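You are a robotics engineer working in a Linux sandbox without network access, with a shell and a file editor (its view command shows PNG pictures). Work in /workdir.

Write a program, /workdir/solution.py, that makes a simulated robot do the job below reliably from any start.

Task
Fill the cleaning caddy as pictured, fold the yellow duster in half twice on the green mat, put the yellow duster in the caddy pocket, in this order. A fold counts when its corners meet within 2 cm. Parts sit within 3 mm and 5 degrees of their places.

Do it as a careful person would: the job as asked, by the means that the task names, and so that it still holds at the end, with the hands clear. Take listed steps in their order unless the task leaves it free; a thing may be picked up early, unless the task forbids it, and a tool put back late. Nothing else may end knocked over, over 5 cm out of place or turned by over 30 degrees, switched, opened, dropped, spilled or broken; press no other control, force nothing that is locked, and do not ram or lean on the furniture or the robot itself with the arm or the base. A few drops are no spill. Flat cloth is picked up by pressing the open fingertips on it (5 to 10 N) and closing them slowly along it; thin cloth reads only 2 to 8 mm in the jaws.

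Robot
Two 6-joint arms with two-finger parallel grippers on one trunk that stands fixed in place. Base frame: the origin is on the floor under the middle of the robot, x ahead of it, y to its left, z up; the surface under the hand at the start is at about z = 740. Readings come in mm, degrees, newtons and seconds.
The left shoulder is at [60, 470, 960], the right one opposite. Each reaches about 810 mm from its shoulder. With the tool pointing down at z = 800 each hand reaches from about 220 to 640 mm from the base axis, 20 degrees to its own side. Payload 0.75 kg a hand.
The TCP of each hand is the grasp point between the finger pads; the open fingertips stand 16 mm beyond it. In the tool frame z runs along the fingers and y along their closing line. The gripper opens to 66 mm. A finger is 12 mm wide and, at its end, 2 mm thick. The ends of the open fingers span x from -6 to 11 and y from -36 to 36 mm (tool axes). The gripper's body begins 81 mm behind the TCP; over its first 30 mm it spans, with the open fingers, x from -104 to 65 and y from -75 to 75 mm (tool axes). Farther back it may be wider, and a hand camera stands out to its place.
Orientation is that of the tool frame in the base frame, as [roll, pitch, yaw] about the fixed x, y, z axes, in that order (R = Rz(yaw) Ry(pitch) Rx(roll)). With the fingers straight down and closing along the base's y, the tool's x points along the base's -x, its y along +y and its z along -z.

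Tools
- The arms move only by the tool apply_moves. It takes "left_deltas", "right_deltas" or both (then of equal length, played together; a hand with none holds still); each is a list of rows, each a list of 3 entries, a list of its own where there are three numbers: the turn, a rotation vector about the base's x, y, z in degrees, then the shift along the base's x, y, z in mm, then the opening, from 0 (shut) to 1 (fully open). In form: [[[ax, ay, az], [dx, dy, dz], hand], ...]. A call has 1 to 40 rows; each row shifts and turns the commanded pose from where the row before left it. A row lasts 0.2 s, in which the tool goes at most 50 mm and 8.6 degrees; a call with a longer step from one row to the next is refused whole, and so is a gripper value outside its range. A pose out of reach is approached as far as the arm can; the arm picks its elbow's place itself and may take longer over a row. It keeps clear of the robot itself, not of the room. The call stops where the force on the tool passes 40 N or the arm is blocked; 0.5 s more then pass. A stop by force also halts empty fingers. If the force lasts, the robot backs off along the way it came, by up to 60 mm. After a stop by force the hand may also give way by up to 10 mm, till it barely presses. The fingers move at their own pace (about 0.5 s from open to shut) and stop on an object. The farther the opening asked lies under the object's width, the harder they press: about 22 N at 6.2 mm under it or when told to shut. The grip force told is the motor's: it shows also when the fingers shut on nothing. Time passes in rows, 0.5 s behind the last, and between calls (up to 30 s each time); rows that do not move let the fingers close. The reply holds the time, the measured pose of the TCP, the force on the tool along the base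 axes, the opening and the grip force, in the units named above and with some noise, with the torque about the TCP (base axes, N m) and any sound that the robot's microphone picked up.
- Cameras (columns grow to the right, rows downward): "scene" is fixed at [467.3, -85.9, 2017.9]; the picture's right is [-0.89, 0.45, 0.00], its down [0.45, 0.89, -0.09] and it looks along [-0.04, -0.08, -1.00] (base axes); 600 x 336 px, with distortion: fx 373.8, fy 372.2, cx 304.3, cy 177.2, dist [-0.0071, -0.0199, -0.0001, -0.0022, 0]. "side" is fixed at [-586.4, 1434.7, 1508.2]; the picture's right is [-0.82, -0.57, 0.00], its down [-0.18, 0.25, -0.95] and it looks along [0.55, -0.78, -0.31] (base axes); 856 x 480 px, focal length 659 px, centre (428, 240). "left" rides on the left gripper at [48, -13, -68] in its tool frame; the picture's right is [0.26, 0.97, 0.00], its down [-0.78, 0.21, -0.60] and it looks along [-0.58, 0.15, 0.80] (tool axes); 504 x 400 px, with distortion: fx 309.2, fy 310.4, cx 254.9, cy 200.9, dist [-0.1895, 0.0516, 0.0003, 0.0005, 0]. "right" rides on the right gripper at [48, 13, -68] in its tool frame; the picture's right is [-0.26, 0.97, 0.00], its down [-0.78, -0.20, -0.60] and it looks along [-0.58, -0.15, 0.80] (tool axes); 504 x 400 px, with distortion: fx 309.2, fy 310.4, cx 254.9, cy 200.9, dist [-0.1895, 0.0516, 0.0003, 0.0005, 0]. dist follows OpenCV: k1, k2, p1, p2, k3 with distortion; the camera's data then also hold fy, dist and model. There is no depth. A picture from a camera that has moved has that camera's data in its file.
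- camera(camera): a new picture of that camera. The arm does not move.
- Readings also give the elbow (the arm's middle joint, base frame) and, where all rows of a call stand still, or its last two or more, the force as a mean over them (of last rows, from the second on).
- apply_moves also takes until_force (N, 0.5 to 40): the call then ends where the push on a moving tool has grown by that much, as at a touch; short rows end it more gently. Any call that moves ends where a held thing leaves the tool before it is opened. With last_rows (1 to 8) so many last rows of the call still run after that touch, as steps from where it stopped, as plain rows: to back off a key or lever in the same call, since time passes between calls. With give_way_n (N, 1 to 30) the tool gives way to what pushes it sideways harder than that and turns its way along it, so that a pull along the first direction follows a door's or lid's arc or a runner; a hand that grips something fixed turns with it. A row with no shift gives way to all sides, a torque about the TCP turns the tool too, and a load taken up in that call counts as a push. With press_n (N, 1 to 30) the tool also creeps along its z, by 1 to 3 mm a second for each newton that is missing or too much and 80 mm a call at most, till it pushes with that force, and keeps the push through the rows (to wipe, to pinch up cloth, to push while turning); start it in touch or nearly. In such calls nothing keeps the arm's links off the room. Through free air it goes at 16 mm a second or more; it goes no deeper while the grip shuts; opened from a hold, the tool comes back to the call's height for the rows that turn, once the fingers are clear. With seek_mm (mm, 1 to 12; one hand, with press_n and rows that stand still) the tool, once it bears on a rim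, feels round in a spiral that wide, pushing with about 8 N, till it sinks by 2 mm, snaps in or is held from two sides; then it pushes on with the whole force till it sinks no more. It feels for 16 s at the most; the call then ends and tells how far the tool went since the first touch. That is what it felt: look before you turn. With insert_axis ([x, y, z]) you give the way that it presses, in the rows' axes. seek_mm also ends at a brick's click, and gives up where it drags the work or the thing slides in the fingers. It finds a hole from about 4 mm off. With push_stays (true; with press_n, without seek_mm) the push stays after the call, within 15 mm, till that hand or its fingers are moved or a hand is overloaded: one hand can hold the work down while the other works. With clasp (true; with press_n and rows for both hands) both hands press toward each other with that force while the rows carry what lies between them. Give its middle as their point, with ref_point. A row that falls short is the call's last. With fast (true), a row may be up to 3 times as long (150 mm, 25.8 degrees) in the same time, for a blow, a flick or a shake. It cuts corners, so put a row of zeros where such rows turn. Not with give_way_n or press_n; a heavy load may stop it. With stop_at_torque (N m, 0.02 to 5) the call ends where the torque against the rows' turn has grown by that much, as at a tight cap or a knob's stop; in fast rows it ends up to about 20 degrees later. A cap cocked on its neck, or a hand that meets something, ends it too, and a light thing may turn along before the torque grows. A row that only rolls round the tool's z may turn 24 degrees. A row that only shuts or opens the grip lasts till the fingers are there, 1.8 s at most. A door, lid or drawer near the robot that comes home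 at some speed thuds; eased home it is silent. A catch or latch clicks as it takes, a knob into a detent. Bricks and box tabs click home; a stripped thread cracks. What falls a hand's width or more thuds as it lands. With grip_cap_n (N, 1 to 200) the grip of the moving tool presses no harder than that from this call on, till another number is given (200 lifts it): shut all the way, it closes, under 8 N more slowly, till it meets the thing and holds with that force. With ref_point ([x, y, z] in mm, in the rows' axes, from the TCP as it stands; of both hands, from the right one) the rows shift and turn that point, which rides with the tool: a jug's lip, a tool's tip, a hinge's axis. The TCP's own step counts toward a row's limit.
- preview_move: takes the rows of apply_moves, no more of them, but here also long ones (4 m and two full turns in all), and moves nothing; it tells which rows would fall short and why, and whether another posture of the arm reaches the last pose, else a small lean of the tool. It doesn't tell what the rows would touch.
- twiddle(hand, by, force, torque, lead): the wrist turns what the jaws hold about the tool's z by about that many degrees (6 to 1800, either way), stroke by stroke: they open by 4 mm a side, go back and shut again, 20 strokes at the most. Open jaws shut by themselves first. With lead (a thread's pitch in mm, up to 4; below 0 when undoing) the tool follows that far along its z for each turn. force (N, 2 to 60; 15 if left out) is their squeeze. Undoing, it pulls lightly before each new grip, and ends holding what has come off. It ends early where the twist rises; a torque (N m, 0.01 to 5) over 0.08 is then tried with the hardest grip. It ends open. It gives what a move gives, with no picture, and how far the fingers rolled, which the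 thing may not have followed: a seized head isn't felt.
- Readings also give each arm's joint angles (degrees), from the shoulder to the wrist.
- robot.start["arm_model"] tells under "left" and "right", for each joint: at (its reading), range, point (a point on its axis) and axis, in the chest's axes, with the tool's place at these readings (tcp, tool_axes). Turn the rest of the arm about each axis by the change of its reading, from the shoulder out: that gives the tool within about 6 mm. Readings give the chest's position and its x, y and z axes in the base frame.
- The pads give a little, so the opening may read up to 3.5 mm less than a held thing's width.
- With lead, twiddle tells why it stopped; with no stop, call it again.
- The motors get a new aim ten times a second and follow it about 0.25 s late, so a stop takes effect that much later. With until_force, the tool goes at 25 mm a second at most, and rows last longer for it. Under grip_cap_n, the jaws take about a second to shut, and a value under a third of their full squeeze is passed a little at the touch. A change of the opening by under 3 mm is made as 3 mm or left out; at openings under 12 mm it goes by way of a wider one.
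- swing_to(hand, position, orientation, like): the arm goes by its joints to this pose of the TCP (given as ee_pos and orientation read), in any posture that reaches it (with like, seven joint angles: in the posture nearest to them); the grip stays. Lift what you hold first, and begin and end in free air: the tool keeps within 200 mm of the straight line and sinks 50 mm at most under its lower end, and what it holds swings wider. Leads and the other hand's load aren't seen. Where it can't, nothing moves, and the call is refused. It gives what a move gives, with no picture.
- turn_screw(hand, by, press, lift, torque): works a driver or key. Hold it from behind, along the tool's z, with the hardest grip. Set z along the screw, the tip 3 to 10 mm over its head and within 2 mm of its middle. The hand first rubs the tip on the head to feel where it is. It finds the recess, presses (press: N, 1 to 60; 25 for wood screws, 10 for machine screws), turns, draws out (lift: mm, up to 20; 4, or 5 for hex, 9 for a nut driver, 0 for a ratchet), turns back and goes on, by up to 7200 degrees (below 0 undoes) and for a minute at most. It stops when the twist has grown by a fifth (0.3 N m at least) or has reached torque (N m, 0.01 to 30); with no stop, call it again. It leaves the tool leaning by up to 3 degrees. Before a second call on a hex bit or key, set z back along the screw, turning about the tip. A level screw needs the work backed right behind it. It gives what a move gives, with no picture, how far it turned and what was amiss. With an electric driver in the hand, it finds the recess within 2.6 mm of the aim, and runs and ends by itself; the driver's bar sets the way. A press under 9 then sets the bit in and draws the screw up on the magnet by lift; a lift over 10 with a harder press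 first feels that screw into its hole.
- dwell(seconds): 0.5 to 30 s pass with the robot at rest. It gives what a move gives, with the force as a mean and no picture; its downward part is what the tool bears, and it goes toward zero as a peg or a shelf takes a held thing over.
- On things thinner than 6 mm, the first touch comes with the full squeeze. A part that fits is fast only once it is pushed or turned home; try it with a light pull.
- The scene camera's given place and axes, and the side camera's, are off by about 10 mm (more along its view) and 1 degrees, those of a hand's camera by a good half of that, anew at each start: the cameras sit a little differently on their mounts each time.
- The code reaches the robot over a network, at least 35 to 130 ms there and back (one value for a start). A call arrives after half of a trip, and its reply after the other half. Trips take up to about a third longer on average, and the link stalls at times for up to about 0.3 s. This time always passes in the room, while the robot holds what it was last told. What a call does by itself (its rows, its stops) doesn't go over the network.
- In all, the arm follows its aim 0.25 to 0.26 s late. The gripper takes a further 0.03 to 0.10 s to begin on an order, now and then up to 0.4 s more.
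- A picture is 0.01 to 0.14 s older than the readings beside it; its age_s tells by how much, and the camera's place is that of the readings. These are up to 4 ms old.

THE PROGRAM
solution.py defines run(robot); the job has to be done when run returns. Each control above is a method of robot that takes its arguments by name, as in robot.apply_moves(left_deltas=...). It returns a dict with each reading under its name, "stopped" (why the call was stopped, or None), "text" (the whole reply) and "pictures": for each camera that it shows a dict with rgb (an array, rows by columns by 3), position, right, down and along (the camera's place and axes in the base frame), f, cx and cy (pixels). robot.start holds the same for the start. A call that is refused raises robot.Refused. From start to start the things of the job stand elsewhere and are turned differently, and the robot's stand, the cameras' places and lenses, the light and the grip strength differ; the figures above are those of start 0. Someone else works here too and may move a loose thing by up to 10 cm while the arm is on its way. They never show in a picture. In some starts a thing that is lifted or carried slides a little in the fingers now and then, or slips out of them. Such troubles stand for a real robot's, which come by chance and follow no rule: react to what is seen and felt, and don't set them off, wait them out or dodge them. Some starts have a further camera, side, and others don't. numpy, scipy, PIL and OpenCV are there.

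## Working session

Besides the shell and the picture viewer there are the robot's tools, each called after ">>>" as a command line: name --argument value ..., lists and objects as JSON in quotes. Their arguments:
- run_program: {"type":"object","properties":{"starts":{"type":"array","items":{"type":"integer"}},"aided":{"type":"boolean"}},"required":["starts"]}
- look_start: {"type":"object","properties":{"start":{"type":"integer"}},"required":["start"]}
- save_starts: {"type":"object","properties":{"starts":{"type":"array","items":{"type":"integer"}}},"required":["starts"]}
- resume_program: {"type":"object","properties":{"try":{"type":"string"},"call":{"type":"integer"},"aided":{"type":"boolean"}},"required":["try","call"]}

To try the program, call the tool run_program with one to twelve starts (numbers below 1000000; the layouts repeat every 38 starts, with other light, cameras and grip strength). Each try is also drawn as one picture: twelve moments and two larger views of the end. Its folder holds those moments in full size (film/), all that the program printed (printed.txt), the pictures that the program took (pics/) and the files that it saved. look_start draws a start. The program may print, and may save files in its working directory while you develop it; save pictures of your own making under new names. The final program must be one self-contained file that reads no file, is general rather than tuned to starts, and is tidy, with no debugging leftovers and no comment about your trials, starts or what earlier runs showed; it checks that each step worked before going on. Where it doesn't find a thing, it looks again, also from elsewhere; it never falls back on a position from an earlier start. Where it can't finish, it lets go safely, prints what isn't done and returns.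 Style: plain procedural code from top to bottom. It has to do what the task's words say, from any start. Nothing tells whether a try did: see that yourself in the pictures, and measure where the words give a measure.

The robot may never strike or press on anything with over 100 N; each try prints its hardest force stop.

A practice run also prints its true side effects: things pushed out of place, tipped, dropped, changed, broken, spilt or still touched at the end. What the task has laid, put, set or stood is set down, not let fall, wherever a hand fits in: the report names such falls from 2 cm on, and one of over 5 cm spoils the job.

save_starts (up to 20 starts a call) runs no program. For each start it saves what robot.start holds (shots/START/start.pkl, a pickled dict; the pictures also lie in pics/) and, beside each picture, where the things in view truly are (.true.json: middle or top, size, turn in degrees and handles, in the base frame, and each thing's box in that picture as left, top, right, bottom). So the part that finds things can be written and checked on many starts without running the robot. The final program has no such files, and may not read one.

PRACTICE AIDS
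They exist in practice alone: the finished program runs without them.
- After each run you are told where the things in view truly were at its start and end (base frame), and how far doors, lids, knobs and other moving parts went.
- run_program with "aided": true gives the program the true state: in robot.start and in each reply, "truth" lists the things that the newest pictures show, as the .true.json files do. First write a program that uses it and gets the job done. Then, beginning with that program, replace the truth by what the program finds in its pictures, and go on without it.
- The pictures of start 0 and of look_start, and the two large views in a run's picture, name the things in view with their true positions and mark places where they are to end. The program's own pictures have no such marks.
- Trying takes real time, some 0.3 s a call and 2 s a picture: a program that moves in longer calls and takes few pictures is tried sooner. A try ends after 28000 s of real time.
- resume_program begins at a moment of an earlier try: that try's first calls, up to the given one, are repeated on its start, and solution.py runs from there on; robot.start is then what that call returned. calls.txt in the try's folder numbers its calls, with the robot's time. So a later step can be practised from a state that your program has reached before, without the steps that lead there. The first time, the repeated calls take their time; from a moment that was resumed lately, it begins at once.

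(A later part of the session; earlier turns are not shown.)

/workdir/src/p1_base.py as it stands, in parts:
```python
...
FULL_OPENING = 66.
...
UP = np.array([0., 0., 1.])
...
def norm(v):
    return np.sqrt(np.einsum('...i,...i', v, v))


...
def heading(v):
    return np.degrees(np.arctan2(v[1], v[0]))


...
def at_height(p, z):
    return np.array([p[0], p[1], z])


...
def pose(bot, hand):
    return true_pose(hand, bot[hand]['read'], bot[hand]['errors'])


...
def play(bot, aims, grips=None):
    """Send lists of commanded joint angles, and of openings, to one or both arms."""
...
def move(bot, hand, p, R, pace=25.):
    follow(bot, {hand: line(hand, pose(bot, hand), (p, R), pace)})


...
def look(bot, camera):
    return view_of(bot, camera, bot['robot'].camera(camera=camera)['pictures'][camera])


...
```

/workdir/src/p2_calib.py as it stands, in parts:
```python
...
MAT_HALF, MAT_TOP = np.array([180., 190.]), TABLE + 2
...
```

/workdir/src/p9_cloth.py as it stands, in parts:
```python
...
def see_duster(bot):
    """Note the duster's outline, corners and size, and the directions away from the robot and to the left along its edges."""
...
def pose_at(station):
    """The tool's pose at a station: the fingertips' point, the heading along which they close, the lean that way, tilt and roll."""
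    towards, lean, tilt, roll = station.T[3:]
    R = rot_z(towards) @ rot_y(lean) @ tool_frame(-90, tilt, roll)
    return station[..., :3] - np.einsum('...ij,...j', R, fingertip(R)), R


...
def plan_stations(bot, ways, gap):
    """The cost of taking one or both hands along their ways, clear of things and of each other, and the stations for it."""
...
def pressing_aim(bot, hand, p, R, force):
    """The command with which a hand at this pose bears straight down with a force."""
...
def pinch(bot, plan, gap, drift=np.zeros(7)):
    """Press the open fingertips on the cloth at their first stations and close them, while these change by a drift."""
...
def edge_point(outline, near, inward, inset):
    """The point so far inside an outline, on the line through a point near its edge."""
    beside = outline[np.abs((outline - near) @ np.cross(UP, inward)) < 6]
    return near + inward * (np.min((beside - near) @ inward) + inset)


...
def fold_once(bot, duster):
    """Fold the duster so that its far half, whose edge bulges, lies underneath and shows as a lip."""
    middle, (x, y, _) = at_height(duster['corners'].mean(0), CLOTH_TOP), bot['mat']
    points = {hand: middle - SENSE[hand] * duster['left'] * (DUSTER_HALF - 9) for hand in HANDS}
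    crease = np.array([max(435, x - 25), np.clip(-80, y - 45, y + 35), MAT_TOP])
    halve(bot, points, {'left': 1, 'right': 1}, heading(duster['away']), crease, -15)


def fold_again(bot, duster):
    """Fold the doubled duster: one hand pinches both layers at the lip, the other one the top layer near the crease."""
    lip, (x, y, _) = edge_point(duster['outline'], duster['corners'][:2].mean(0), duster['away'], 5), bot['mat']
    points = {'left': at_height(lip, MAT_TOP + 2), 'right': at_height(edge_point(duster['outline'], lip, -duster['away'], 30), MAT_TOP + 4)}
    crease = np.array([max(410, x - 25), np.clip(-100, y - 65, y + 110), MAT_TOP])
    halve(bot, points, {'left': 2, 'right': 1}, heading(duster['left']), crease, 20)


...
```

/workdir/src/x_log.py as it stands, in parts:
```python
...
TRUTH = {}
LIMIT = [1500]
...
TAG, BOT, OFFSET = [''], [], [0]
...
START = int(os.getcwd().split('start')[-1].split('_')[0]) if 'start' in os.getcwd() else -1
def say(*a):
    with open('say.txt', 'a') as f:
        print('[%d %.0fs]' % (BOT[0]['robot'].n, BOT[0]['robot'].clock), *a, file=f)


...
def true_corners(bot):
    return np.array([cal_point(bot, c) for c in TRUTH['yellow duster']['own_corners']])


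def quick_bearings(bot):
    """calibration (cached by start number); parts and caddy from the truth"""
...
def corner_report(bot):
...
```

```bash
cd /workdir; cat e24.py e20.py src/x_log.py build.sh
```

```text
STARTS = [1, 4, 19, 20, 22, 7, 9, 13, 15, 16, 0, 2]
VARIANTS = [dict(bite=b, **r) for r in (dict(h=42, end=25, shift=25, rise=0, open=66), dict(h=25, end=5, shift=25, rise=0, open=66)) for b in (36, 41, 46)]


def close_ups(bot):
    target = true_corners(bot).mean(0)
    outward = unit(at_height(target - cal_point(bot, TRUTH['yellow duster']['centre']), 0))
    poses = viewpoints('right', target, (105, 150), obstacles(bot), .3, 4000, 8)
    for angle in (-50, 50):
        wish = unit(-rot_z(angle) @ outward - .6 * UP)
        look_from(bot, 'right', *max(poses, key=lambda t: unit(target - t[0] - t[1] @ CAMERA_AT['right']) @ wish), obstacles(bot))


def experiment(bot):
    k = STARTS.index(START)
    LIMIT[0] = 230
    CFG.update(VARIANTS[k % 6], lean=5, drift=7, tries=3)
    say('cfg', CFG['bite'], CFG['h'])
    quick_bearings(bot)
    tidy_duster(bot)
    look(bot, 'scene')
    say('R', corner_report(bot))
    TAG[0] = 'close'
    close_ups(bot)
STARTS = [1, 4, 7, 8, 9, 12, 13, 14, 15, 19, 20, 22]
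RELEASES = [dict(h=9, end=25, shift=25, rise=8, open=50), dict(h=25, end=25, shift=25, rise=0, open=62),
            dict(h=9, end=0, shift=25, rise=5, open=50), dict(h=42, end=25, shift=25, rise=0, open=66)]


def experiment(bot):
    k = STARTS.index(START)
    CFG.update(RELEASES[k % 4], lean=(4, 5, 6)[k % 3])
    say('cfg', *CFG.values())
    get_bearings(bot)
    for name in PARTS:
        if not stow(bot, name):
            print('FAILED', name)
            empty_hands(bot)
    print('duster', tidy_duster(bot), 'calls', bot['robot'].n)


# ---- development harness (not part of the final program)
import pickle, traceback, time
LOG = []
TRUTH = {}
LIMIT = [1500]
np.set_printoptions(precision=1, suppress=True, linewidth=200)


class Spy:
    def __init__(self, robot):
        self.robot, self.start, self.Refused, self.clock, self.n = robot, robot.start, robot.Refused, 0, 0
        TRUTH.update({t['name']: t for t in robot.start.get('truth', [])})

    def __getattr__(self, name):
        def call(**kw):
            if self.clock > LIMIT[0]:
                raise SystemError('time cap')
            r = getattr(self.robot, name)(**kw)
            self.n += 1
            for t in r.get('truth', []):
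                o = TRUTH.get(t['name'])
                if o and 'centre' in t and t['name'] in (*PARTS, 'cleaning caddy', 'yellow duster') and BOT and t['name'] not in TAG[0]:
                    if norm(np.subtract(t['centre'], o['centre'])) > 4:
                        say('!! MOVED', t['name'], o['centre'], t['centre'], t.get('tilt'), 'during', name, TAG[0])
            TRUTH.update({t['name']: t for t in r.get('truth', [])})
            self.clock = r.get('clock', self.clock)
            e = dict(call=name, n=self.n, kw=kw, reply={k: v for k, v in r.items() if k != 'text'}, clock=self.clock, tag=TAG[0])
            if BOT:
                e['bot'] = {h: {k: np.copy(v) for k, v in BOT[0][h].items() if k in ('aim', 'errors', 'gap', 'lead')} for h in HANDS}
                e['mat'] = BOT[0].get('mat')
                e['state'] = pickle.dumps({k: v for k, v in BOT[0].items() if k not in ('robot', 'ground')})
            LOG.append(e)
            return r
        return call


TAG, BOT, OFFSET = [''], [], [0]
import os
START = int(os.getcwd().split('start')[-1].split('_')[0]) if 'start' in os.getcwd() else -1


def say(*a):
    with open('say.txt', 'a') as f:
        print('[%d %.0fs]' % (BOT[0]['robot'].n, BOT[0]['robot'].clock), *a, file=f)


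def run(robot):
    bot = wake(Spy(robot))
    BOT.append(bot)
    try:
        experiment(bot)
    except Exception:
        say(traceback.format_exc())
        print(traceback.format_exc()[-100:])
    finally:
        pickle.dump({k: v for k, v in bot.items() if k != 'robot'}, open('bot.pkl', 'wb'))
        pickle.dump(LOG, open('log.pkl', 'wb'))


def truth_off(bot, name, p):
    if name not in TRUTH or 'green mat' not in TRUTH:
        return ''
    c = at_height(bot['mat'], 0) + rot_z(bot['mat'][2]) @ (np.array(TRUTH[name]['centre'], float) - at_height(TRUTH['green mat']['top'], 0))
    return 'TRUTH %s tilt %s' % (np.round((p - c)[:2], 1), TRUTH[name].get('tilt'))


def truth_of(name):
    t = TRUTH.get(name)
    return t and (t['centre'], t.get('tilt'), 'caddy', TRUTH['cleaning caddy']['centre'])


def load_state(bot, run, call):
    entry = [e for e in pickle.load(open(f'/workdir/runs/{run}/log.pkl', 'rb')) if e['n'] == call][0]
    old = pickle.load(open(f'/workdir/runs/{run}/bot.pkl', 'rb'))
    bot.update(pickle.loads(entry['state']))
    if 'ground' in old:
        bot['ground'] = old['ground']
    note_readings(bot, bot['robot'].start)
    bot['robot'].n = call


def cal_point(bot, c):
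    return at_height(bot['mat'], 0) + rot_z(bot['mat'][2]) @ (np.array(c, float) - at_height(TRUTH['green mat']['top'], 0))


def true_corners(bot):
    return np.array([cal_point(bot, c) for c in TRUTH['yellow duster']['own_corners']])


def quick_bearings(bot):
    """calibration (cached by start number); parts and caddy from the truth"""
    import glob
    bot.update({'leaflet': behind_mat(np.array([400., 0, 0])), 'parts': {}, 'filled': [], 'last seen': {}})
    park(bot, HANDS, unexplored(bot))
    scene = look(bot, 'scene')
    old = [pickle.load(open(f, 'rb')) for f in sorted(glob.glob(f'/workdir/runs/*_start{START}/bot.pkl')) if f.split('/')[3] >= '015']
    old = [o for o in old if 'ground' in o]
    if old:
        for k in ('mat', 'gains', 'scene', 'leaflet', 'ground'):
            bot[k] = old[0][k]
        for h in HANDS:
            bot[h]['errors'] = old[0][h]['errors']
    else:
        bot['mat'] = find_mat([scene])
        bot['leaflet'], views = behind_mat(bot['mat']), []
        TAG[0] = 'mat'
        for hand in HANDS:
            target = at_height(bot['mat'], MAT_TOP) + [-30, -SENSE[hand] * 50, 0]
            for p, R in most_varied(hand, viewpoints(hand, target, (300, 460), unexplored(bot), .75), 10):
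                views.append(look_from(bot, hand, p, R, unexplored(bot)))
            park(bot, [hand], unexplored(bot))
        balance_colours(bot, views + [scene])
        calibrate(bot, views, bot['mat'])
        align_scene_camera(bot, scene)
        find_ground(bot, scene)
        bot['leaflet'] = fit_leaflet(views + [scene], fit_leaflet([scene], behind_mat(bot['mat'])))
    k = TRUTH['cleaning caddy']
    bot['caddy'] = (cal_point(bot, k['centre']) + [0, 0, 13], rot_z(k['yaw'] + bot['mat'][2]))
    bot['parts'] = {n: (at_height(cal_point(bot, TRUTH[n]['centre']), TRUTH[n]['foot_top_z'][0]), rot_z(TRUTH[n]['yaw'] * ('size' in PARTS[n])))
                    for n in PARTS if n in TRUTH}


def tell(bot, what):
    C = true_corners(bot)
    f = lambda a: '(' + ' '.join('%.0f' % x for x in a) + ')'
    say(what, *[f(c) for c in C], 'top %.0f open %.2f' % (TRUTH['yellow duster']['top_z'], TRUTH['yellow duster']['lies_open']),
        *[h[0] + f(tip_of(bot, h)) + ' g%.1f F%.0f' % (bot[h]['gap'], bot[h]['force'][2]) for h in HANDS if tip_of(bot, h)[2] < 950])


def corner_report(bot):
    if 'yellow duster' not in TRUTH or 'green mat' not in TRUTH:
        return ''
    T = true_corners(bot)
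    out = unit(at_height(T.mean(0) - cal_point(bot, TRUTH['yellow duster']['centre']), 0))
    D = (T[[0, 3, 2, 1]] - T[1]) @ rot_z(heading(out))
    worst = max(norm(a - b) for a in T for b in T)
    pairs = 'pairs %.0f %.0f' % (norm(T[0] - T[3]), norm(T[1] - T[2]))
    return pairs if worst > 200 else '%s %s z%.0f max %.0f' % (D[:3, 0].round().astype(int), D[:3, 1].round().astype(int), T[:, 2].max(), worst)
#!/bin/bash
# build.sh eN.py : experiment build;  build.sh : final build
cd /workdir
if [ -n "$1" ]; then cat src/p*.py src/x_log.py "$@" > solution.py; else cat src/p*.py > solution.py; fi
python3 -m py_compile solution.py && wc -l solution.py
```

```bash
cd /workdir; cat t_r2s.py; python3 t_r2s.py 035 036 037 038 039 2>&1 | tail -70
```

```text
"""one line per fold 2"""
from dev import *
import glob
rows=[]
for r in sys.argv[1:]:
  for run in sorted(glob.glob(f'runs/{r}_*')):
    L=pickle.load(open(f'{run}/log.pkl','rb')); bot=pickle.load(open(f'{run}/bot.pkl','rb'))
    T={}; S=[]
    for e in L:
        T.update({t['name']:t for t in e['reply'].get('truth',[])})
        if e['tag'].endswith('duster 2') and e['call']=='apply_moves':
            D=T['yellow duster']; m=T['green mat']['top']
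            C=np.array([at_height(bot['mat'],0)+rot_z(bot['mat'][2])@(np.array(c)-at_height(m,0)) for c in D['own_corners']])
            b={h:dict(errors=bot[h]['errors']) for h in HANDS}; note_readings(b,e['reply'])
            l,r_=tip_of(b,'left'),tip_of(b,'right')
            ax=unit(at_height(r_-l,0)); F=np.c_[ax,np.cross(UP,ax),UP]
            S.append((((C[[0,3,2,1]]-at_height(l,742))@F),l[2]-742,r_[2]-742,b['left']['gap'],b['right']['gap'],norm((r_-l)[:2])))
    hang=[i for i,s in enumerate(S) if s[1]>120 and s[3]<9 and s[4]<9]
    if not hang: continue
    i=hang[0]; pre=[s for s in S[:i] if s[3]>38 and s[1]<15]
    if not pre: continue
    pre=pre[-1]; end=S[min(i+3,len(S)-1)][0]; w=max(norm(a-b) for a in end for b in end)
    f=lambda a:' '.join('%3.0f'%x for x in a)
    rows.append((w,'%s w%2.0f pre[%s] pin[%s] z%.0f,%.0f g%.1f %.1f hang[%s] g%.1f %.1f d%3.0f>%3.0f end[%s|%s]'%(run[6:].replace('start',''),w,f(pre[0][:,0]),f(S[i-1][0][:,0]),S[i-1][1],S[i-1][2],S[i-1][3],S[i-1][4],f(S[i][0][:,0]),S[i][3],S[i][4],S[i-1][5],S[i][5],f(end[:3,0]-end[3,0]),f(end[:3,1]-end[3,1]))))
for w,s in sorted(rows): print(s)
38_4 w11 pre[ -8  -1   2  -2] pin[-11  -5  -5  -8] z3,1 g4.3 1.9 hang[ -4  -2  -1   0] g4.3 1.9 d 99>103 end[ -2   4  -0|  3  -4  -7]
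36_7 w11 pre[  2   8   4   2] pin[ -1   4  -0   0] z4,1 g3.3 2.0 hang[  5   6   4   9] g3.1 1.8 d104>106 end[ -6   1  -2|  4   1  -6]
39_4 w11 pre[ -2   5   4   1] pin[ -4   1  -1   0] z3,1 g3.1 1.9 hang[ -1   0   2   5] g2.9 1.9 d106>107 end[ -2   5  -2|  4  -1  -7]
35_4 w11 pre[ -1   8   6   4] pin[ -3   2   2   1] z3,2 g5.3 1.9 hang[  1   7   6   5] g4.8 1.9 d105>105 end[  0  10   3|  3  -2  -6]
36_20 w11 pre[ -3   6  -1  -4] pin[ -6   1  -3  -3] z3,1 g6.7 2.0 hang[  1   3   3   2] g5.8 2.0 d102>103 end[  2  10   3|  2  -2  -6]
37_2 w12 pre[ -3   9   3   1] pin[ -4   3  -2  -1] z3,1 g3.1 2.0 hang[ -2   1   2   2] g2.9 1.8 d105>105 end[ -3   6   1|  6   2  -4]
36_4 w12 pre[ -2   5   5   2] pin[ -3   1  -1  -1] z3,1 g3.4 1.9 hang[  1   0   3   3] g2.9 1.9 d105>107 end[ -2   3   0|  6   1  -5]
35_7 w12 pre[ -2   7   4   4] pin[ -0   5  -1   0] z4,2 g6.2 1.8 hang[ -1   4   4   8] g5.5 1.8 d106>107 end[ -6   6  -1|  2  -2  -7]
36_14 w12 pre[  2   9   3   1] pin[ -4   1  -2  -0] z2,1 g2.8 1.8 hang[ -3  -1   0   2] g2.8 1.8 d106>107 end[ -4   4  -2|  5  -0  -7]
37_20 w12 pre[ -3   5  -2  -4] pin[ -8  -2  -0   0] z3,1 g6.1 2.0 hang[  2   3   3   4] g5.6 2.0 d102>104 end[ -3   9   1|  2  -3  -7]
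39_22 w12 pre[ -5   3   4   0] pin[-10  -4  -4  -5] z3,1 g3.4 1.8 hang[ -2   1  -0   1] g3.2 1.9 d103>104 end[ -2   8   0|  6  -1  -5]
36_16 w12 pre[ -3   6   2   1] pin[ -6   0   2   4] z3,1 g4.8 1.7 hang[ -0   4   6   8] g4.2 1.7 d105>106 end[ -6   3  -0|  8   3  -3]
36_19 w13 pre[ -4   9  -1  -3] pin[ -9   0  -2  -2] z2,1 g3.4 1.9 hang[ -1   0   1   3] g3.2 1.8 d105>107 end[ -4   6   0|  9   2  -3]
36_22 w13 pre[ -4   4   6   2] pin[ -6  -1  -0  -1] z3,1 g3.5 1.9 hang[ -1   1   2   3] g3.4 1.9 d105>106 end[ -2   5   2|  7   2  -5]
36_15 w13 pre[ -2   8   1   1] pin[ -5   1  -2   1] z2,1 g3.1 1.8 hang[ -3  -0  -2   1] g3.1 1.8 d105>107 end[ -3   4  -2|  6  -2  -7]
39_7 w13 pre[  1   9   2  -0] pin[ -1   4   1  -0] z4,1 g3.3 4.2 hang[  3   3   2   5] g2.9 1.8 d106>108 end[  0   6  -1|  5  -0  -7]
35_12 w13 pre[ -1   6   0  -1] pin[ -7  -2  -0  -0] z3,1 g3.6 2.0 hang[ -4  -0   2   1] g3.6 2.0 d102>103 end[ -3   9  -1|  7   2  -4]
35_9 w13 pre[ -0  10  -2  -3] pin[ -5   3  -3  -3] z2,2 g6.4 1.9 hang[ -8  -2  -2   0] g5.8 1.9 d106>106 end[ -3   8   2|  4  -1  -7]
35_13 w13 pre[  2  10   1   1] pin[ -3   3  -2   0] z3,1 g3.1 1.9 hang[ -1   4   1   3] g2.6 1.9 d103>104 end[ -5   5  -2|  5  -1  -7]
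37_4 w13 pre[ -1   7   3   1] pin[ -3   2  -3  -2] z3,1 g3.4 1.9 hang[  0   1   2   4] g2.9 1.9 d105>108 end[ -3   7  -0|  6   2  -6]
39_20 w14 pre[ -2  14  -1  -2] pin[ -7   4  -3  -2] z3,1 g3.8 2.0 hang[ -1   6   4   4] g3.4 2.0 d104>105 end[ -5   8  -0|  8   2  -3]
39_2 w14 pre[  1  11   0  -1] pin[ -2   5  -1  -1] z3,1 g3.3 2.0 hang[ -3   3   2   4] g2.9 1.8 d106>107 end[ -6   6  -1|  9   3  -4]
37_13 w14 pre[ -1   8   2   1] pin[ -4   2  -1   1] z2,1 g3.1 1.9 hang[ -1   5   4   5] g2.7 1.9 d104>105 end[ -5   7  -0|  6  -2  -6]
37_15 w15 pre[ -1   8   3   1] pin[ -4   2   0   1] z2,1 g3.1 1.8 hang[ -3   1   4   2] g3.1 1.8 d105>107 end[ -4   7   3|  6  -1  -7]
38_2 w15 pre[-10   2  -1  -3] pin[-13  -3  -8  -9] z3,1 g3.7 3.3 hang[ -7  -6  -6  -4] g3.5 1.8 d 98> 99 end[ -5   3  -1| 10   4  -4]
35_20 w15 pre[ -5   8   3   1] pin[ -7   2  -1  -2] z3,1 g6.5 2.0 hang[ -2   4   7   5] g3.4 2.0 d104>105 end[ -6   6   2|  6  -0  -6]
37_0 w15 pre[ -6  11   1   0] pin[ -8   4  -3  -2] z4,2 g3.8 3.4 hang[ -2   6   2   3] g3.8 1.9 d104>106 end[ -9   6  -2|  3  -2  -7]
39_13 w15 pre[ -2   7   2   1] pin[ -6  -0   0   0] z2,1 g5.4 1.9 hang[ -0   4   5   4] g5.1 1.9 d101>104 end[ -4  10   0|  5  -2  -5]
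36_1 w15 pre[ -1  10   0  -1] pin[ -4   4  -3  -1] z3,1 g3.6 3.6 hang[  5  11   7   9] g3.4 2.0 d104>107 end[ -5   9  -1|  6   0  -6]
35_1 w15 pre[ -3  10  -1  -2] pin[ -9   1  -2  -3] z3,1 g3.9 2.0 hang[  4   9   4   6] g3.6 2.0 d103>106 end[ -4  10  -1|  7   1  -5]
35_15 w15 pre[ -8   4   6  -0] pin[-12  -5  -1  -3] z2,1 g3.4 1.8 hang[ -8  -3   2   1] g3.1 1.8 d101>104 end[ -8   4   2|  5  -0  -6]
36_9 w15 pre[ -3   6   2  -0] pin[ -5   0  -0   1] z2,2 g3.5 1.9 hang[ -2   2   2   2] g3.5 1.9 d105>107 end[ -4   9   0|  6  -1  -9]
38_19 w15 pre[ -8   2   0  -2] pin[-11  -3  -7  -8] z2,1 g3.0 1.9 hang[ -2  -0   3   5] g2.9 1.8 d 99>102 end[ -8   4   1|  8   2  -4]
39_16 w15 pre[ -0   9   3   2] pin[ -4   1   0   1] z3,1 g3.1 2.0 hang[  2   6   2   5] g2.5 1.7 d105>106 end[ -1  12  -0|  9   1  -4]
37_9 w16 pre[ -0   6   3   3] pin[ -4   0  -2  -2] z2,2 g3.5 1.9 hang[ -0   3   2   6] g3.5 1.9 d102>106 end[ -4   8  -1|  6  -3  -7]
37_19 w16 pre[ -2  17  -4  -6] pin[ -6   8  -3  -4] z2,1 g3.4 3.2 hang[ -4   5   3   4] g3.4 1.9 d104>106 end[ -6   8   1|  9   0  -5]
39_19 w17 pre[ -3  12  -1  -3] pin[ -7   4  -2  -3] z2,1 g3.4 1.8 hang[  1   3   5   4] g3.2 1.8 d104>106 end[ -8   4   2|  8  -1  -5]
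38_22 w17 pre[ -8   1  -2  -6] pin[-11  -3   6   4] z4,1 g4.5 4.5 hang[  4  14  21  21] g3.8 2.2 d 98>100 end[ -9   7   4|  6   2  -4]
39_1 w17 pre[ -2  15  -1  -4] pin[ -6   4  -4  -4] z3,1 g5.9 3.4 hang[  0   6   3   4] g3.6 2.0 d104>106 end[ -4  11   2|  7  -2  -7]
39_9 w17 pre[ -4   4   6   4] pin[ -6  -1  -1  -2] z2,2 g3.5 3.8 hang[ -2   1   3   4] g3.5 1.9 d102>104 end[ -7   7   0|  9  -0  -5]
39_15 w18 pre[  0   9   3   2] pin[ -2   3   0   1] z2,1 g2.9 1.8 hang[ -4   2   1   4] g2.6 1.8 d106>107 end[ -8   7  -2| 11   1  -5]
38_16 w20 pre[ -8   2  -3  -6] pin[-18  -7  -0  -8] z4,1 g2.5 2.0 hang[ -9  -3 -15 -13] g2.2 1.7 d 96> 99 end[  3  15   0|  1  -4 -17]
36_0 w20 pre[  1  14  -5  -6] pin[ -4   4  -3  -3] z3,2 g6.1 4.9 hang[ -5   3   2   3] g3.4 1.9 d106>105 end[-11   6  -1|  7  -3  -7]
35_8 w22 pre[ -2   8   2  -1] pin[-17  -1   5   5] z3,3 g2.9 4.2 hang[-13  -1   4  -2] g2.6 3.9 d106>107 end[-15   1   2| 13   2  -2]
37_1 w22 pre[ -4  13   3   2] pin[ -5   4  -2  -1] z3,1 g3.6 3.4 hang[  1   9   3   7] g3.6 2.0 d105>106 end[-11   9  -1| 11   0  -5]
37_22 w23 pre[ -4   3   6   0] pin[ -2   3  -1  -5] z3,0 g6.1 3.0 hang[  8  24  19  15] g3.0 2.7 d103>104 end[  7  22   5|  6   4  -5]
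38_7 w24 pre[ -7   1   2  -2] pin[-13  -6  -6  -8] z4,1 g2.6 1.8 hang[ -4  -4  -3  -6] g2.4 1.8 d 98>102 end[ -3   9   0| 16  -2  -8]
37_7 w24 pre[ -4   5   5   4] pin[ -4   3  -1  -2] z4,1 g3.3 2.4 hang[  3  19  12  11] g3.1 2.4 d103>104 end[  2  23   2| 14   2  -4]
38_20 w25 pre[-11  -2  -1  -3] pin[-15  -8  -6  -7] z3,1 g4.1 3.2 hang[ -7  -5  -3  -5] g2.5 2.0 d 97>100 end[ -9   4  -1| 16   1  -7]
39_0 w25 pre[ -4  17  -7  -7] pin[-11   7  -6  -6] z3,2 g4.6 2.3 hang[-13   4   1  -1] g3.0 2.3 d103>105 end[-12  11   3|  9  -1  -5]
38_13 w25 pre[ 20   2   1   3] pin[ 13 -10   0   4] z3,1 g3.4 1.9 hang[ 15 -12   3  17] g2.7 1.9 d103>106 end[  1 -19  -7|-21 -16 -19]
37_16 w26 pre[ -4  15  -7  -8] pin[ -0  16  -8  -8] z3,1 g4.8 5.6 hang[  0  20  11  14] g4.2 2.2 d103>104 end[  3  25   2| 13   6  -2]
38_15 w28 pre[ -7   3  -2  -2] pin[-13  -4 -12 -13] z3,1 g4.7 4.9 hang[ -5   2 -18 -18] g4.2 1.8 d 98>100 end[ 11  22  -0|-12 -17  -6]
38_1 w31 pre[ 25   4   4   4] pin[ 19  -7  -5  -2] z3,1 g3.1 2.8 hang[ 21  -5  -2  12] g3.1 2.0 d112>113 end[  9 -11 -12|-29 -16 -11]
38_9 w48 pre[-30   5 -22 -22] pin[-34  -4 -25 -24] z3,2 g3.2 4.8 hang[-12   1 -11 -15] g2.6 1.9 d 91> 97 end[  0  21   4|-29 -42 -15]
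```

```bash
cd /workdir; sed -i "s/^CFG = .*/CFG = {'bite': 41, 'lean': 5, 'drift': 7, 'h': 42, 'end': 25, 'shift': 25, 'rise': 0, 'open': 66, 'lat': -4}/" src/p9_cloth.py
cat > e25.py <<'EOF'
STARTS = [1, 0, 19, 8, 22, 7, 9, 38, 39, 16, 45, 2]
VARIANTS = [(30, 41, 6.5), (30, 41, 4.), (30, 30, 6.5), (40, 41, 6.5), (30, 30, 4.), (22, 41, 4.)]


def experiment(bot):
    global PRESS
    k = STARTS.index(START)
    LIMIT[0] = 400
    quick_bearings(bot)
    TAG[0] = 'yellow duster 1'
    fold_once(bot, see_duster(bot))
    duster = see_duster(bot)
    TAG[0] = 'yellow duster x'
    lip = edge_point(duster['outline'], duster['corners'][:2].mean(0), duster['away'], 5)
    across = heading(duster['left'])
    tilt = None
    for i in range(6):
        inset, gap, PRESS = VARIANTS[(i + k) % 6]
        p = at_height(edge_point(duster['outline'], lip, -duster['away'], inset), MAT_TOP + 4)
        cost, plan = plan_stations(bot, {'right': [(p, across, 0, 0), (p + 125 * UP, across, 0, 30)]}, gap)
        before = true_corners(bot)
        pinch(bot, plan, gap)
        g = bot['right']['gap']
        openings = np.r_[np.linspace(8, gap, 8), gap, gap, gap]
        forces = PRESS * np.r_[.6, [1] * 8, .4, 0]
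        play(bot, {'right': [pressing_aim(bot, 'right', *pose_at(plan['right'][0]), f) for f in forces]}, {'right': openings / FULL_OPENING})
        q, R = pose(bot, 'right')
        move(bot, 'right', q + 35 * UP, R, 10)
        look(bot, 'right')
        say('V', inset, gap, PRESS, 'i', i, 'gap %.1f' % g, 'tilt', plan['right'][0, 5:], 'moved', norm(true_corners(bot) - before).round(), 'top', TRUTH['yellow duster']['top_z'])
    PRESS = 6.5
    TAG[0] = 'yellow duster 2'
    fold_again(bot, see_duster(bot))
    see_duster(bot)
    say('R', corner_report(bot))
EOF
./build.sh e25.py; cat src/p8_handle.py
```

```text
2134 solution.py


# ---------------------------------------------------------------- handling the parts

# Stages on the way into a hole: the share of the lean that is left and the low edge's offset, both along
# the foot's x and y, and that edge's height over the rim.
ROUND_ENTRY = [((0, 1), (0, -3), 6), ((0, 1), (0, -3), -7), ((0, 1), (0, 1.5), -9), ((0, .4), (0, .5), -11), ((0, 0), (0, 0), -13)]
BOX_ENTRY = [((1, 1), (-4.5, -4), 6), ((1, 1), (-4.5, -4), -7), ((1, 1), (-3, 1), -8.5), ((1, .4), (-1, .5), -10),
             ((1, 0), (2, 0), -11), ((.3, 0), (2, 0), -12), ((0, 0), (0, 0), -13)]


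def above(bot, hand, tool, gap):
    """The nearest pose over this one at which the hand and its load are well clear of everything."""
    for rise in range(30, 200, 15):
        higher = raised(hand, *tool, tool[0][2] + rise)
        if clearance(hand, *higher, gap, obstacles(bot), bot[hand]['load']) > 22:
            break
    return higher


def withdraw(bot, hand):
    """Lift a hand, gently and straight up at first."""
    here = pose(bot, hand)
    first, last = raised(hand, *here, here[0][2] + 24), above(bot, hand, here, bot[hand]['gap'])
    follow(bot, {hand: line(hand, here, first, 6) + line(hand, first, last, 16) + [inverse(hand, *last)] * 2})


def note_hold(bot, hand, name, held):
    """Note a part's pose in the hand; its load includes room for the part to slide down."""
    points = held[0] + part_points(name) @ held[1].T
    bot[hand].update(holds=name, held=held, load=np.concatenate([points, points - 12 * pose(bot, hand)[1][2]]))


def note_release(bot, hand):
    bot['last seen'][bot[hand]['holds']] = pose(bot, hand)[0]
    bot[hand].update(holds=None, load=())


def is_gripping(arm):
    return arm['gap'] > max(arm['width'] - 22, 4) and arm['squeeze'] > 2


def in_tool_frame(view):
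    return {**view, 'p': view['mount'][0], 'R': view['mount'][1], 'open': np.ones_like(view['rgb'][..., 0])}


def marks_on(name, view, held):
    """A gripped part's exact pose in the hand, and the points on its edges that a picture shows, with their directions.

    A soft part is flattened between the pads.
    """
    part, view = PARTS[name], in_tool_frame(view)
    scale = np.array([1, (view['gap'] + 2) / part['width'] if 'soft' in part else 1, 1])
    points, along = part_edges(part, (view['p'] - held[0]) @ held[1] / scale)
    points, along = held[0] + points * scale @ held[1].T, unit(along * scale) @ held[1].T
    shown = ~meets_fingers(view['p'], points - view['p'], view['gap'], 0)
    points, along = points[shown], along[shown]
    change = fit_pose([view], lambda eye: (points, along), np.zeros(3), np.eye(3), np.array([.6, 1.2, .5, .6, .3, .6]), (8, 5, 3))[:2]
    points, along, held = change[0] + points @ change[1].T, along @ change[1].T, compose(change, held)
    pixels, _, good, _ = measure_edges(view, points, along, 5, ())
    points = view['p'] + unit(rays(view, pixels) @ view['R'].T) * norm(points - view['p'])[:, None]
    return held, ((points[good] - held[0]) @ held[1], along[good] @ held[1])


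def mark_hold(bot, hand):
    held, bot[hand]['marks'] = marks_on(bot[hand]['holds'], look(bot, hand), bot[hand]['held'])
    say('   marks', len(bot[hand]['marks'][0]), held[0] - bot[hand]['held'][0], turn_of(held[1] @ bot[hand]['held'][1].T))  # DEV
    note_hold(bot, hand, bot[hand]['holds'], held)


def fit_hold(marks, views, held, sunk=0.):
    """How well pictures bear out a part in the hand, from 0 to 1, and its pose there.

    It can slide between the pads and swing about them. So much of its foot is hidden.
    """
    centre, shown, best = invert(held)[0], marks[0][:, 2] > sunk - 3, (0, held)
    edges, views = (marks[0][shown] - centre, marks[1][shown]), [in_tool_frame(view) for view in views]
    guesses = [(0, 0, 4), (0, 0, 9), (0, 0, 16)] + [(slide, swing, 12) for swing in (0, -5, 5, -11, 11, -20, 20, -32, 32)
                                                    for slide in (0, -4, 4, -8, -13, -20)][1:]
    for count, (slide, swing, reach) in enumerate(guesses):
        R = rot_y(swing) @ held[1]
        reaches = [reach] + [r for r in (11, 7, 4, 3, 2) if r < reach]
        p, R, _, share = fit_pose(views, lambda eye: edges, R[:, 2] * slide, R, np.array([3, .3, 3, .3, 4, .3]), reaches)
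        foot = p - R @ centre
        best = max(best, (share - min(.006 * norm(foot - held[0]), .08), (foot, R)), key=lambda fit: fit[0])
        if best[0] > (.85 if count < 8 else .75):
            break
    return best


def check_hold(bot, hand, views, sunk=0.):
    """Update how the part sits in the hand: from all these pictures if they agree, else from the last."""
    arm = bot[hand]
    if not is_gripping(arm):
        raise Trouble(f'the {arm["holds"]} is not in the hand')
    share, held = fit_hold(arm['marks'], views[-1:], arm['held'], sunk)
    if len(views) > 1:
        joint = fit_hold(arm['marks'], views, arm['held'], sunk)
        share, held = joint if joint[0] > share - .08 else (share, held)
    say('   held', arm['holds'], 'gap %.1f' % arm['gap'], held[0] - arm['held'][0], turn_of(held[1] @ arm['held'][1].T), 'share %.2f' % share)  # DEV
    if share > .45:
        note_hold(bot, hand, arm['holds'], held)


def centred(name, held):
    """A part's pose once the pads have pushed it into the middle and squared it up with themselves."""
    p, R = held
    axis = unit(R[:, 2] * [1, 0, 1])
    across = np.array([0., 1., 0.])
    square = np.c_[np.cross(across, axis), across, axis]
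    turns = [square @ rot_z(angle) for angle in (0, 90, 180, 270)]
    R_new = max(turns, key=lambda t: np.trace(t.T @ R)) if 'size' in PARTS[name] else square
    height = -p @ R[:, 2]
    return (p + R[:, 2] * height) * [1, 0, 1] - axis * height, R_new


def look_closely(bot, hand, name, R):
    """Bring a part's pose up to date from a near picture; it may have been moved a little, or be gone."""
    old = bot['parts'][name]
    middle = middle_of(name, old)
    view = inspect(bot, hand, middle, R, 175, obstacles(bot), other_parts(bot, name))
    share, bot['parts'][name] = pin_down(bot, name, [view], old)
    if share < .7 and not seek_part(bot, name, [view], middle[:2] - 130, middle[:2] + 130,
                                    standing_turns(name) if is_standing(old) else lying_turns(name)) and share < .5:
        bot['last seen'][name] = middle
        del bot['parts'][name]
    if name not in bot['parts'] or norm(middle_of(name, bot['parts'][name]) - middle) > 25:
        raise Trouble(f'the {name} is not where it was')


def pick_up(bot, hand, name, grip, tool):
    """Take a part with this grip, from about this pose of the tool."""
    TAG[0] = 'pick ' + name  # DEV
    look_closely(bot, hand, name, tool[1])
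    tool = best_reach(hand, name, bot['parts'][name], grip['at'], grip['gap'], obstacles(bot, name))[1]
    if tool is None:
        raise Trouble(f'the {name} has to be taken in another way')
    travel(bot, hand, above(bot, hand, tool, grip['gap']), obstacles(bot), gap=grip['gap'])
    near = raised(hand, *tool, tool[0][2] + 24)
    follow(bot, {hand: line(hand, pose(bot, hand), near, 16) + line(hand, near, tool, 6)})
    say('   first', pose(bot, hand)[0] - tool[0])  # DEV
    settle(bot, hand, *tool, 3)
    say('   grip', hand, name, 'tilt %.0f' % np.degrees(np.arccos(-tool[1][2, 2])), grip['at'][0], 'off', pose(bot, hand)[0] - tool[0])  # DEV
    bot[hand]['width'] = grip['width']
    set_grip(bot, hand, grip['width'], 3)
    set_grip(bot, hand, 0, 2)
    note_hold(bot, hand, name, centred(name, compose(invert(pose(bot, hand)), bot['parts'].pop(name))))
    if not is_gripping(bot[hand]):
        raise Trouble(f'the fingers missed the {name}')
    mark_hold(bot, hand)
    withdraw(bot, hand)


def tool_for(bot, hand, where):
    """The tool's best pose for having the held part at a pose, or None."""
    arm, end = bot[hand], (where[0] + 4 * UP, where[1])
    return best_reach(hand, arm['holds'], end, invert(arm['held']), arm['width'] + ROOM_TO_LET_GO, obstacles(bot))[1]


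def aligned(bot, hand, where):
    """The tool's pose, turned as little as can be, for having the held part at a pose."""
    M = where[1].T @ pose(bot, hand)[1] @ bot[hand]['held'][1]
    angle = np.degrees(np.arctan2(M[1, 0] - M[0, 1], M[0, 0] + M[1, 1]))
    spin = rot_z(180 * np.round(angle / 180) if 'size' in PARTS[bot[hand]['holds']] else angle)
    return compose((where[0], where[1] @ spin), invert(bot[hand]['held']))


def carry_over(bot, hand, where):
    """Carry the held part to well above a pose, and see that it still sits fit to go there; gives the picture."""
    for _ in range(3):
        tool = tool_for(bot, hand, where)
        if tool is None:
            break
        travel(bot, hand, above(bot, hand, tool, bot[hand]['gap']), obstacles(bot), rest=2)
        view = look(bot, hand)
        check_hold(bot, hand, [view])
        p, R = aligned(bot, hand, (where[0] + 4 * UP, where[1]))
        cost = strain(hand, p, R) + crowding(hand, p, R, bot[hand]['gap'] + ROOM_TO_LET_GO, obstacles(bot))
        if norm((p - tool[0])[:2]) < 12 and cost < np.inf:
            return view
    raise Trouble(f'the {bot[hand]["holds"]} cannot be put there as it is held')


def hover(bot, hand, where, height):
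    """Lower the held part to some height over a pose, and take a picture there."""
    path = line(hand, pose(bot, hand), aligned(bot, hand, (where[0] + height * UP, where[1])), 10)
    follow(bot, {hand: path + path[-1:] * 2})
    return look(bot, hand)


def let_go(bot, hand, where, room):
    arm, name = bot[hand], bot[hand]['holds']
    note_release(bot, hand)
    bot['parts'][name] = where
    arm['grip'] = (arm['gap'] - 3) / FULL_OPENING
    set_grip(bot, hand, room + (arm['width'] if 'soft' in PARTS[name] else arm['gap'] + 1), 3)
    withdraw(bot, hand)


def set_down(bot, hand, where):
    TAG[0] = 'set ' + bot[hand]['holds']  # DEV
    views = [carry_over(bot, hand, where), hover(bot, hand, where, 18)]
    check_hold(bot, hand, views)
    p, R = aligned(bot, hand, where)
    follow(bot, {hand: line(hand, pose(bot, hand), (p + 6 * UP, R), 5) + line(hand, (p + 6 * UP, R), (p - UP, R), 2)})
    say('   set', where[0], 'off', pose(bot, hand)[0] - p, bot[hand]['force'])  # DEV
    let_go(bot, hand, where, ROOM_TO_GRIP)


def way_in(bot, rim, wish):
    """Poses of the right tool that ease its part into a hole, from an upright pose at the rim.

    It comes down leaning, if it can towards a wished side, till the low edge or corner of its foot bears in the
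    hole; it slides on till that meets the wall, and straightens up.
    """
    arm, best = bot['right'], (-np.inf, None)
    part, solids = PARTS[arm['holds']], other_parts(bot, arm['holds'])
    points = arm['held'][0] + part_points(arm['holds']) @ arm['held'][1].T
    slopes = np.degrees(np.arcsin(np.minimum(np.array([6., 3.7]) / part['foot'], [.19, .28])))
    sides = list(product((-1, 1), repeat=2)) if 'size' in part else [rot_z(angle)[:2, 0] for angle in range(0, 360, 30)]
    for side, steepness in product(sides, (1, .75, .55)):
        frame, signs = (rim[1], np.array(side)) if 'size' in part else (rim[1] @ rot_z(heading(side) - 90), np.array([0, 1]))
        low, poses = np.r_[signs * part['foot'], 0], []
        for shares, ahead, up in BOX_ENTRY if 'size' in part else ROUND_ENTRY:
            pitch, roll = signs * slopes * shares * steepness
            lean = frame @ rot_y(pitch) @ turn([-roll, 0, 0])
            foot = rim[0] + frame @ (low + np.r_[signs * ahead, up]) - lean @ low
            poses.append(compose((foot, lean @ frame.T @ rim[1]), invert(arm['held'])))
        free = min(clearance('right', *tool, arm['gap'], solids, points) for tool in poses[:4])
        towards_camera = unit(frame @ low) @ poses[-1][1][:, 0]
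        merit = min(free, 8) + min(joint_room('right', *poses[0]), 5) + 10 * steepness + unit(frame @ np.r_[signs, 0]) @ wish
        merit += 2 * towards_camera if 'size' in part else -abs(towards_camera)
        best = max(best, (merit, poses), key=lambda option: option[0])
    return best[1]


def enter(bot, offset):
    """Try to get the right hand's part down into its hole, aiming off by an offset; tells whether it went in."""
    arm, home = bot['right'], seat(bot['caddy'], bot['right']['holds'])
    p, R = aligned(bot, 'right', home)
    over, *below = way_in(bot, compose((p + HOLE_DEPTH * UP + offset, R), arm['held']), -2 * offset)
    move(bot, 'right', *over, 4)
    bias = np.clip((pose(bot, 'right')[0] - over[0]) * .5, -1.5, 1.5)
    log = [pose(bot, 'right')[0] - over[0]]  # DEV
    for goal, turned in below:
        move(bot, 'right', goal - bias, turned, 2)
        log.append(np.r_[pose(bot, 'right')[0] - goal, arm['force'][2]][2:])  # DEV
        if pose(bot, 'right')[0][2] - goal[2] > 6:
            say('   STUCK', offset[:2], *log)  # DEV
            return False
    say('   IN', offset[:2], *log)  # DEV
    fingertips = np.min(finger_points(arm['gap']) @ R[2])
    move(bot, 'right', at_height((p + offset + pose(bot, 'right')[0]) / 2, max(p[2] - 2, home[0][2] + HOLE_DEPTH + 1 - fingertips)), R, 3)
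    say('   down', pose(bot, 'right')[0] - p, arm['force'])  # DEV
    check_hold(bot, 'right', [look(bot, 'right')], HOLE_DEPTH + 3)
    return is_seated(compose(pose(bot, 'right'), arm['held']), home, 7)


def is_seated(where, home, within):
    say('   seated?', where[0] - home[0], 'tilt %.1f' % np.degrees(np.arccos(min(1, where[1][:, 2] @ home[1][:, 2]))))  # DEV
    return norm(where[0] - home[0]) < within and where[1][:, 2] @ home[1][:, 2] > np.cos(np.radians(within))


def is_in_its_hole(bot, name):
    """Look at a part's hole, if need be from two more sides."""
    home, blockers = seat(bot['caddy'], name), other_parts(bot, name) + caddy_solids(bot['caddy'])
    target = middle_of(name, home) + 15 * UP
    for roll in (None, -50, 50):
        view = look(bot, 'right') if roll is None else inspect(
            bot, 'right', target, facing('right', target, 0, roll), 190, obstacles(bot), other_parts(bot, name))
        p, R, in_sight, share = fit_part(name, [view], *home, blockers, [2, 2, 2, 1, 1, 1], (10, 7, 4, 2))
        say('   check', name, 'n %d share %.2f' % (in_sight, share))  # DEV
        if in_sight > 20 and share > .55 and is_seated((p, R), home, 6):
            return True
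    return False


def insert(bot):
    """Put the right hand's part into its hole, with new pictures for each try."""
    name = bot['right']['holds']
    TAG[0] = 'insert ' + name  # DEV
    for attempt in range(8):
        views = [carry_over(bot, 'right', seat(bot['caddy'], name))]
        if not check_caddy(bot, views[0]) and attempt % 3 == 0 or attempt == 4:
            find_caddy(bot)
            continue
        views.append(hover(bot, 'right', seat(bot['caddy'], name), HOLE_DEPTH + 13))
        check_hold(bot, 'right', views)
        check_caddy(bot, views[1])
        if enter(bot, rot_z(137 * attempt)[:, 0] * 1.2 * (attempt > 0)):
            let_go(bot, 'right', seat(bot['caddy'], name), ROOM_TO_LET_GO)
            say('   END', name, truth_of(name))  # DEV
            if not is_in_its_hole(bot, name):
                del bot['parts'][name]
                raise Trouble(f'the {name} is not in its hole')
            bot['filled'].append(name)
            return
        withdraw(bot, 'right')
    raise Trouble(f'the {name} does not go into its hole')


def advance(bot, name):
    """Take a part to its hole, or if the right hand can't do that well, to a place from which it can."""
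    if name not in bot['parts']:
        find_again(bot, name)
    start = bot['parts'][name]
    cost, grip, tool, _ = plan_carry(bot, 'right', name, start, [(0, seat(bot['caddy'], name))], {})
    hand, end = 'right', None
    for lying in (False, True):
        if cost > (1e3 if lying else 5):
            ends = meeting_places(bot, name, lying)
            for carrier in HANDS:
                plan = plan_carry(bot, carrier, name, start, ends, {})
                if plan[0] + 1 < cost:
                    hand, (cost, grip, tool, end) = carrier, plan
    if grip is None:
        raise Trouble(f'there is no way to take the {name}')
    pick_up(bot, hand, name, grip, tool)
    if end is None:
        insert(bot)
    else:
        set_down(bot, hand, end)


def put_aside(bot, hand):
    """Set a part down on a free place: upright if its hold allows, else lying."""
    for lying in (False, True):
        for _, where in meeting_places(bot, bot[hand]['holds'], lying):
            if tool_for(bot, hand, where):
                make_way(bot, hand, obstacles(bot))
                return set_down(bot, hand, where)
    raise Trouble(f'there is no place for the {bot[hand]["holds"]}')


def empty_hands(bot):
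    """After a mishap: lift the hands clear, and set down what they still hold."""
    for hand in HANDS:
        if bot[hand]['holds'] and not is_gripping(bot[hand]):
            note_release(bot, hand)
        if not bot[hand]['holds']:
            set_grip(bot, hand, max(bot[hand]['gap'], bot[hand]['width']) + ROOM_TO_LET_GO)
        if clearance(hand, *pose(bot, hand), bot[hand]['gap'], obstacles(bot) + unexplored(bot), bot[hand]['load']) < 10:
            withdraw(bot, hand)
        if bot[hand]['holds']:
            put_aside(bot, hand)


def stow(bot, name):
    """Get a part into its hole, whatever mishaps there are on the way; tells whether that worked."""
    say('==', name)  # DEV
    mishap = False
    for _ in range(12):
        try:
            if mishap:
                empty_hands(bot)
            advance(bot, name)
            mishap = False
        except Trouble as trouble:
            print(f'{trouble}; trying again')
            say('TROUBLE', trouble)  # DEV
            mishap = True
        if name in bot['filled']:
            return True
    return False
```

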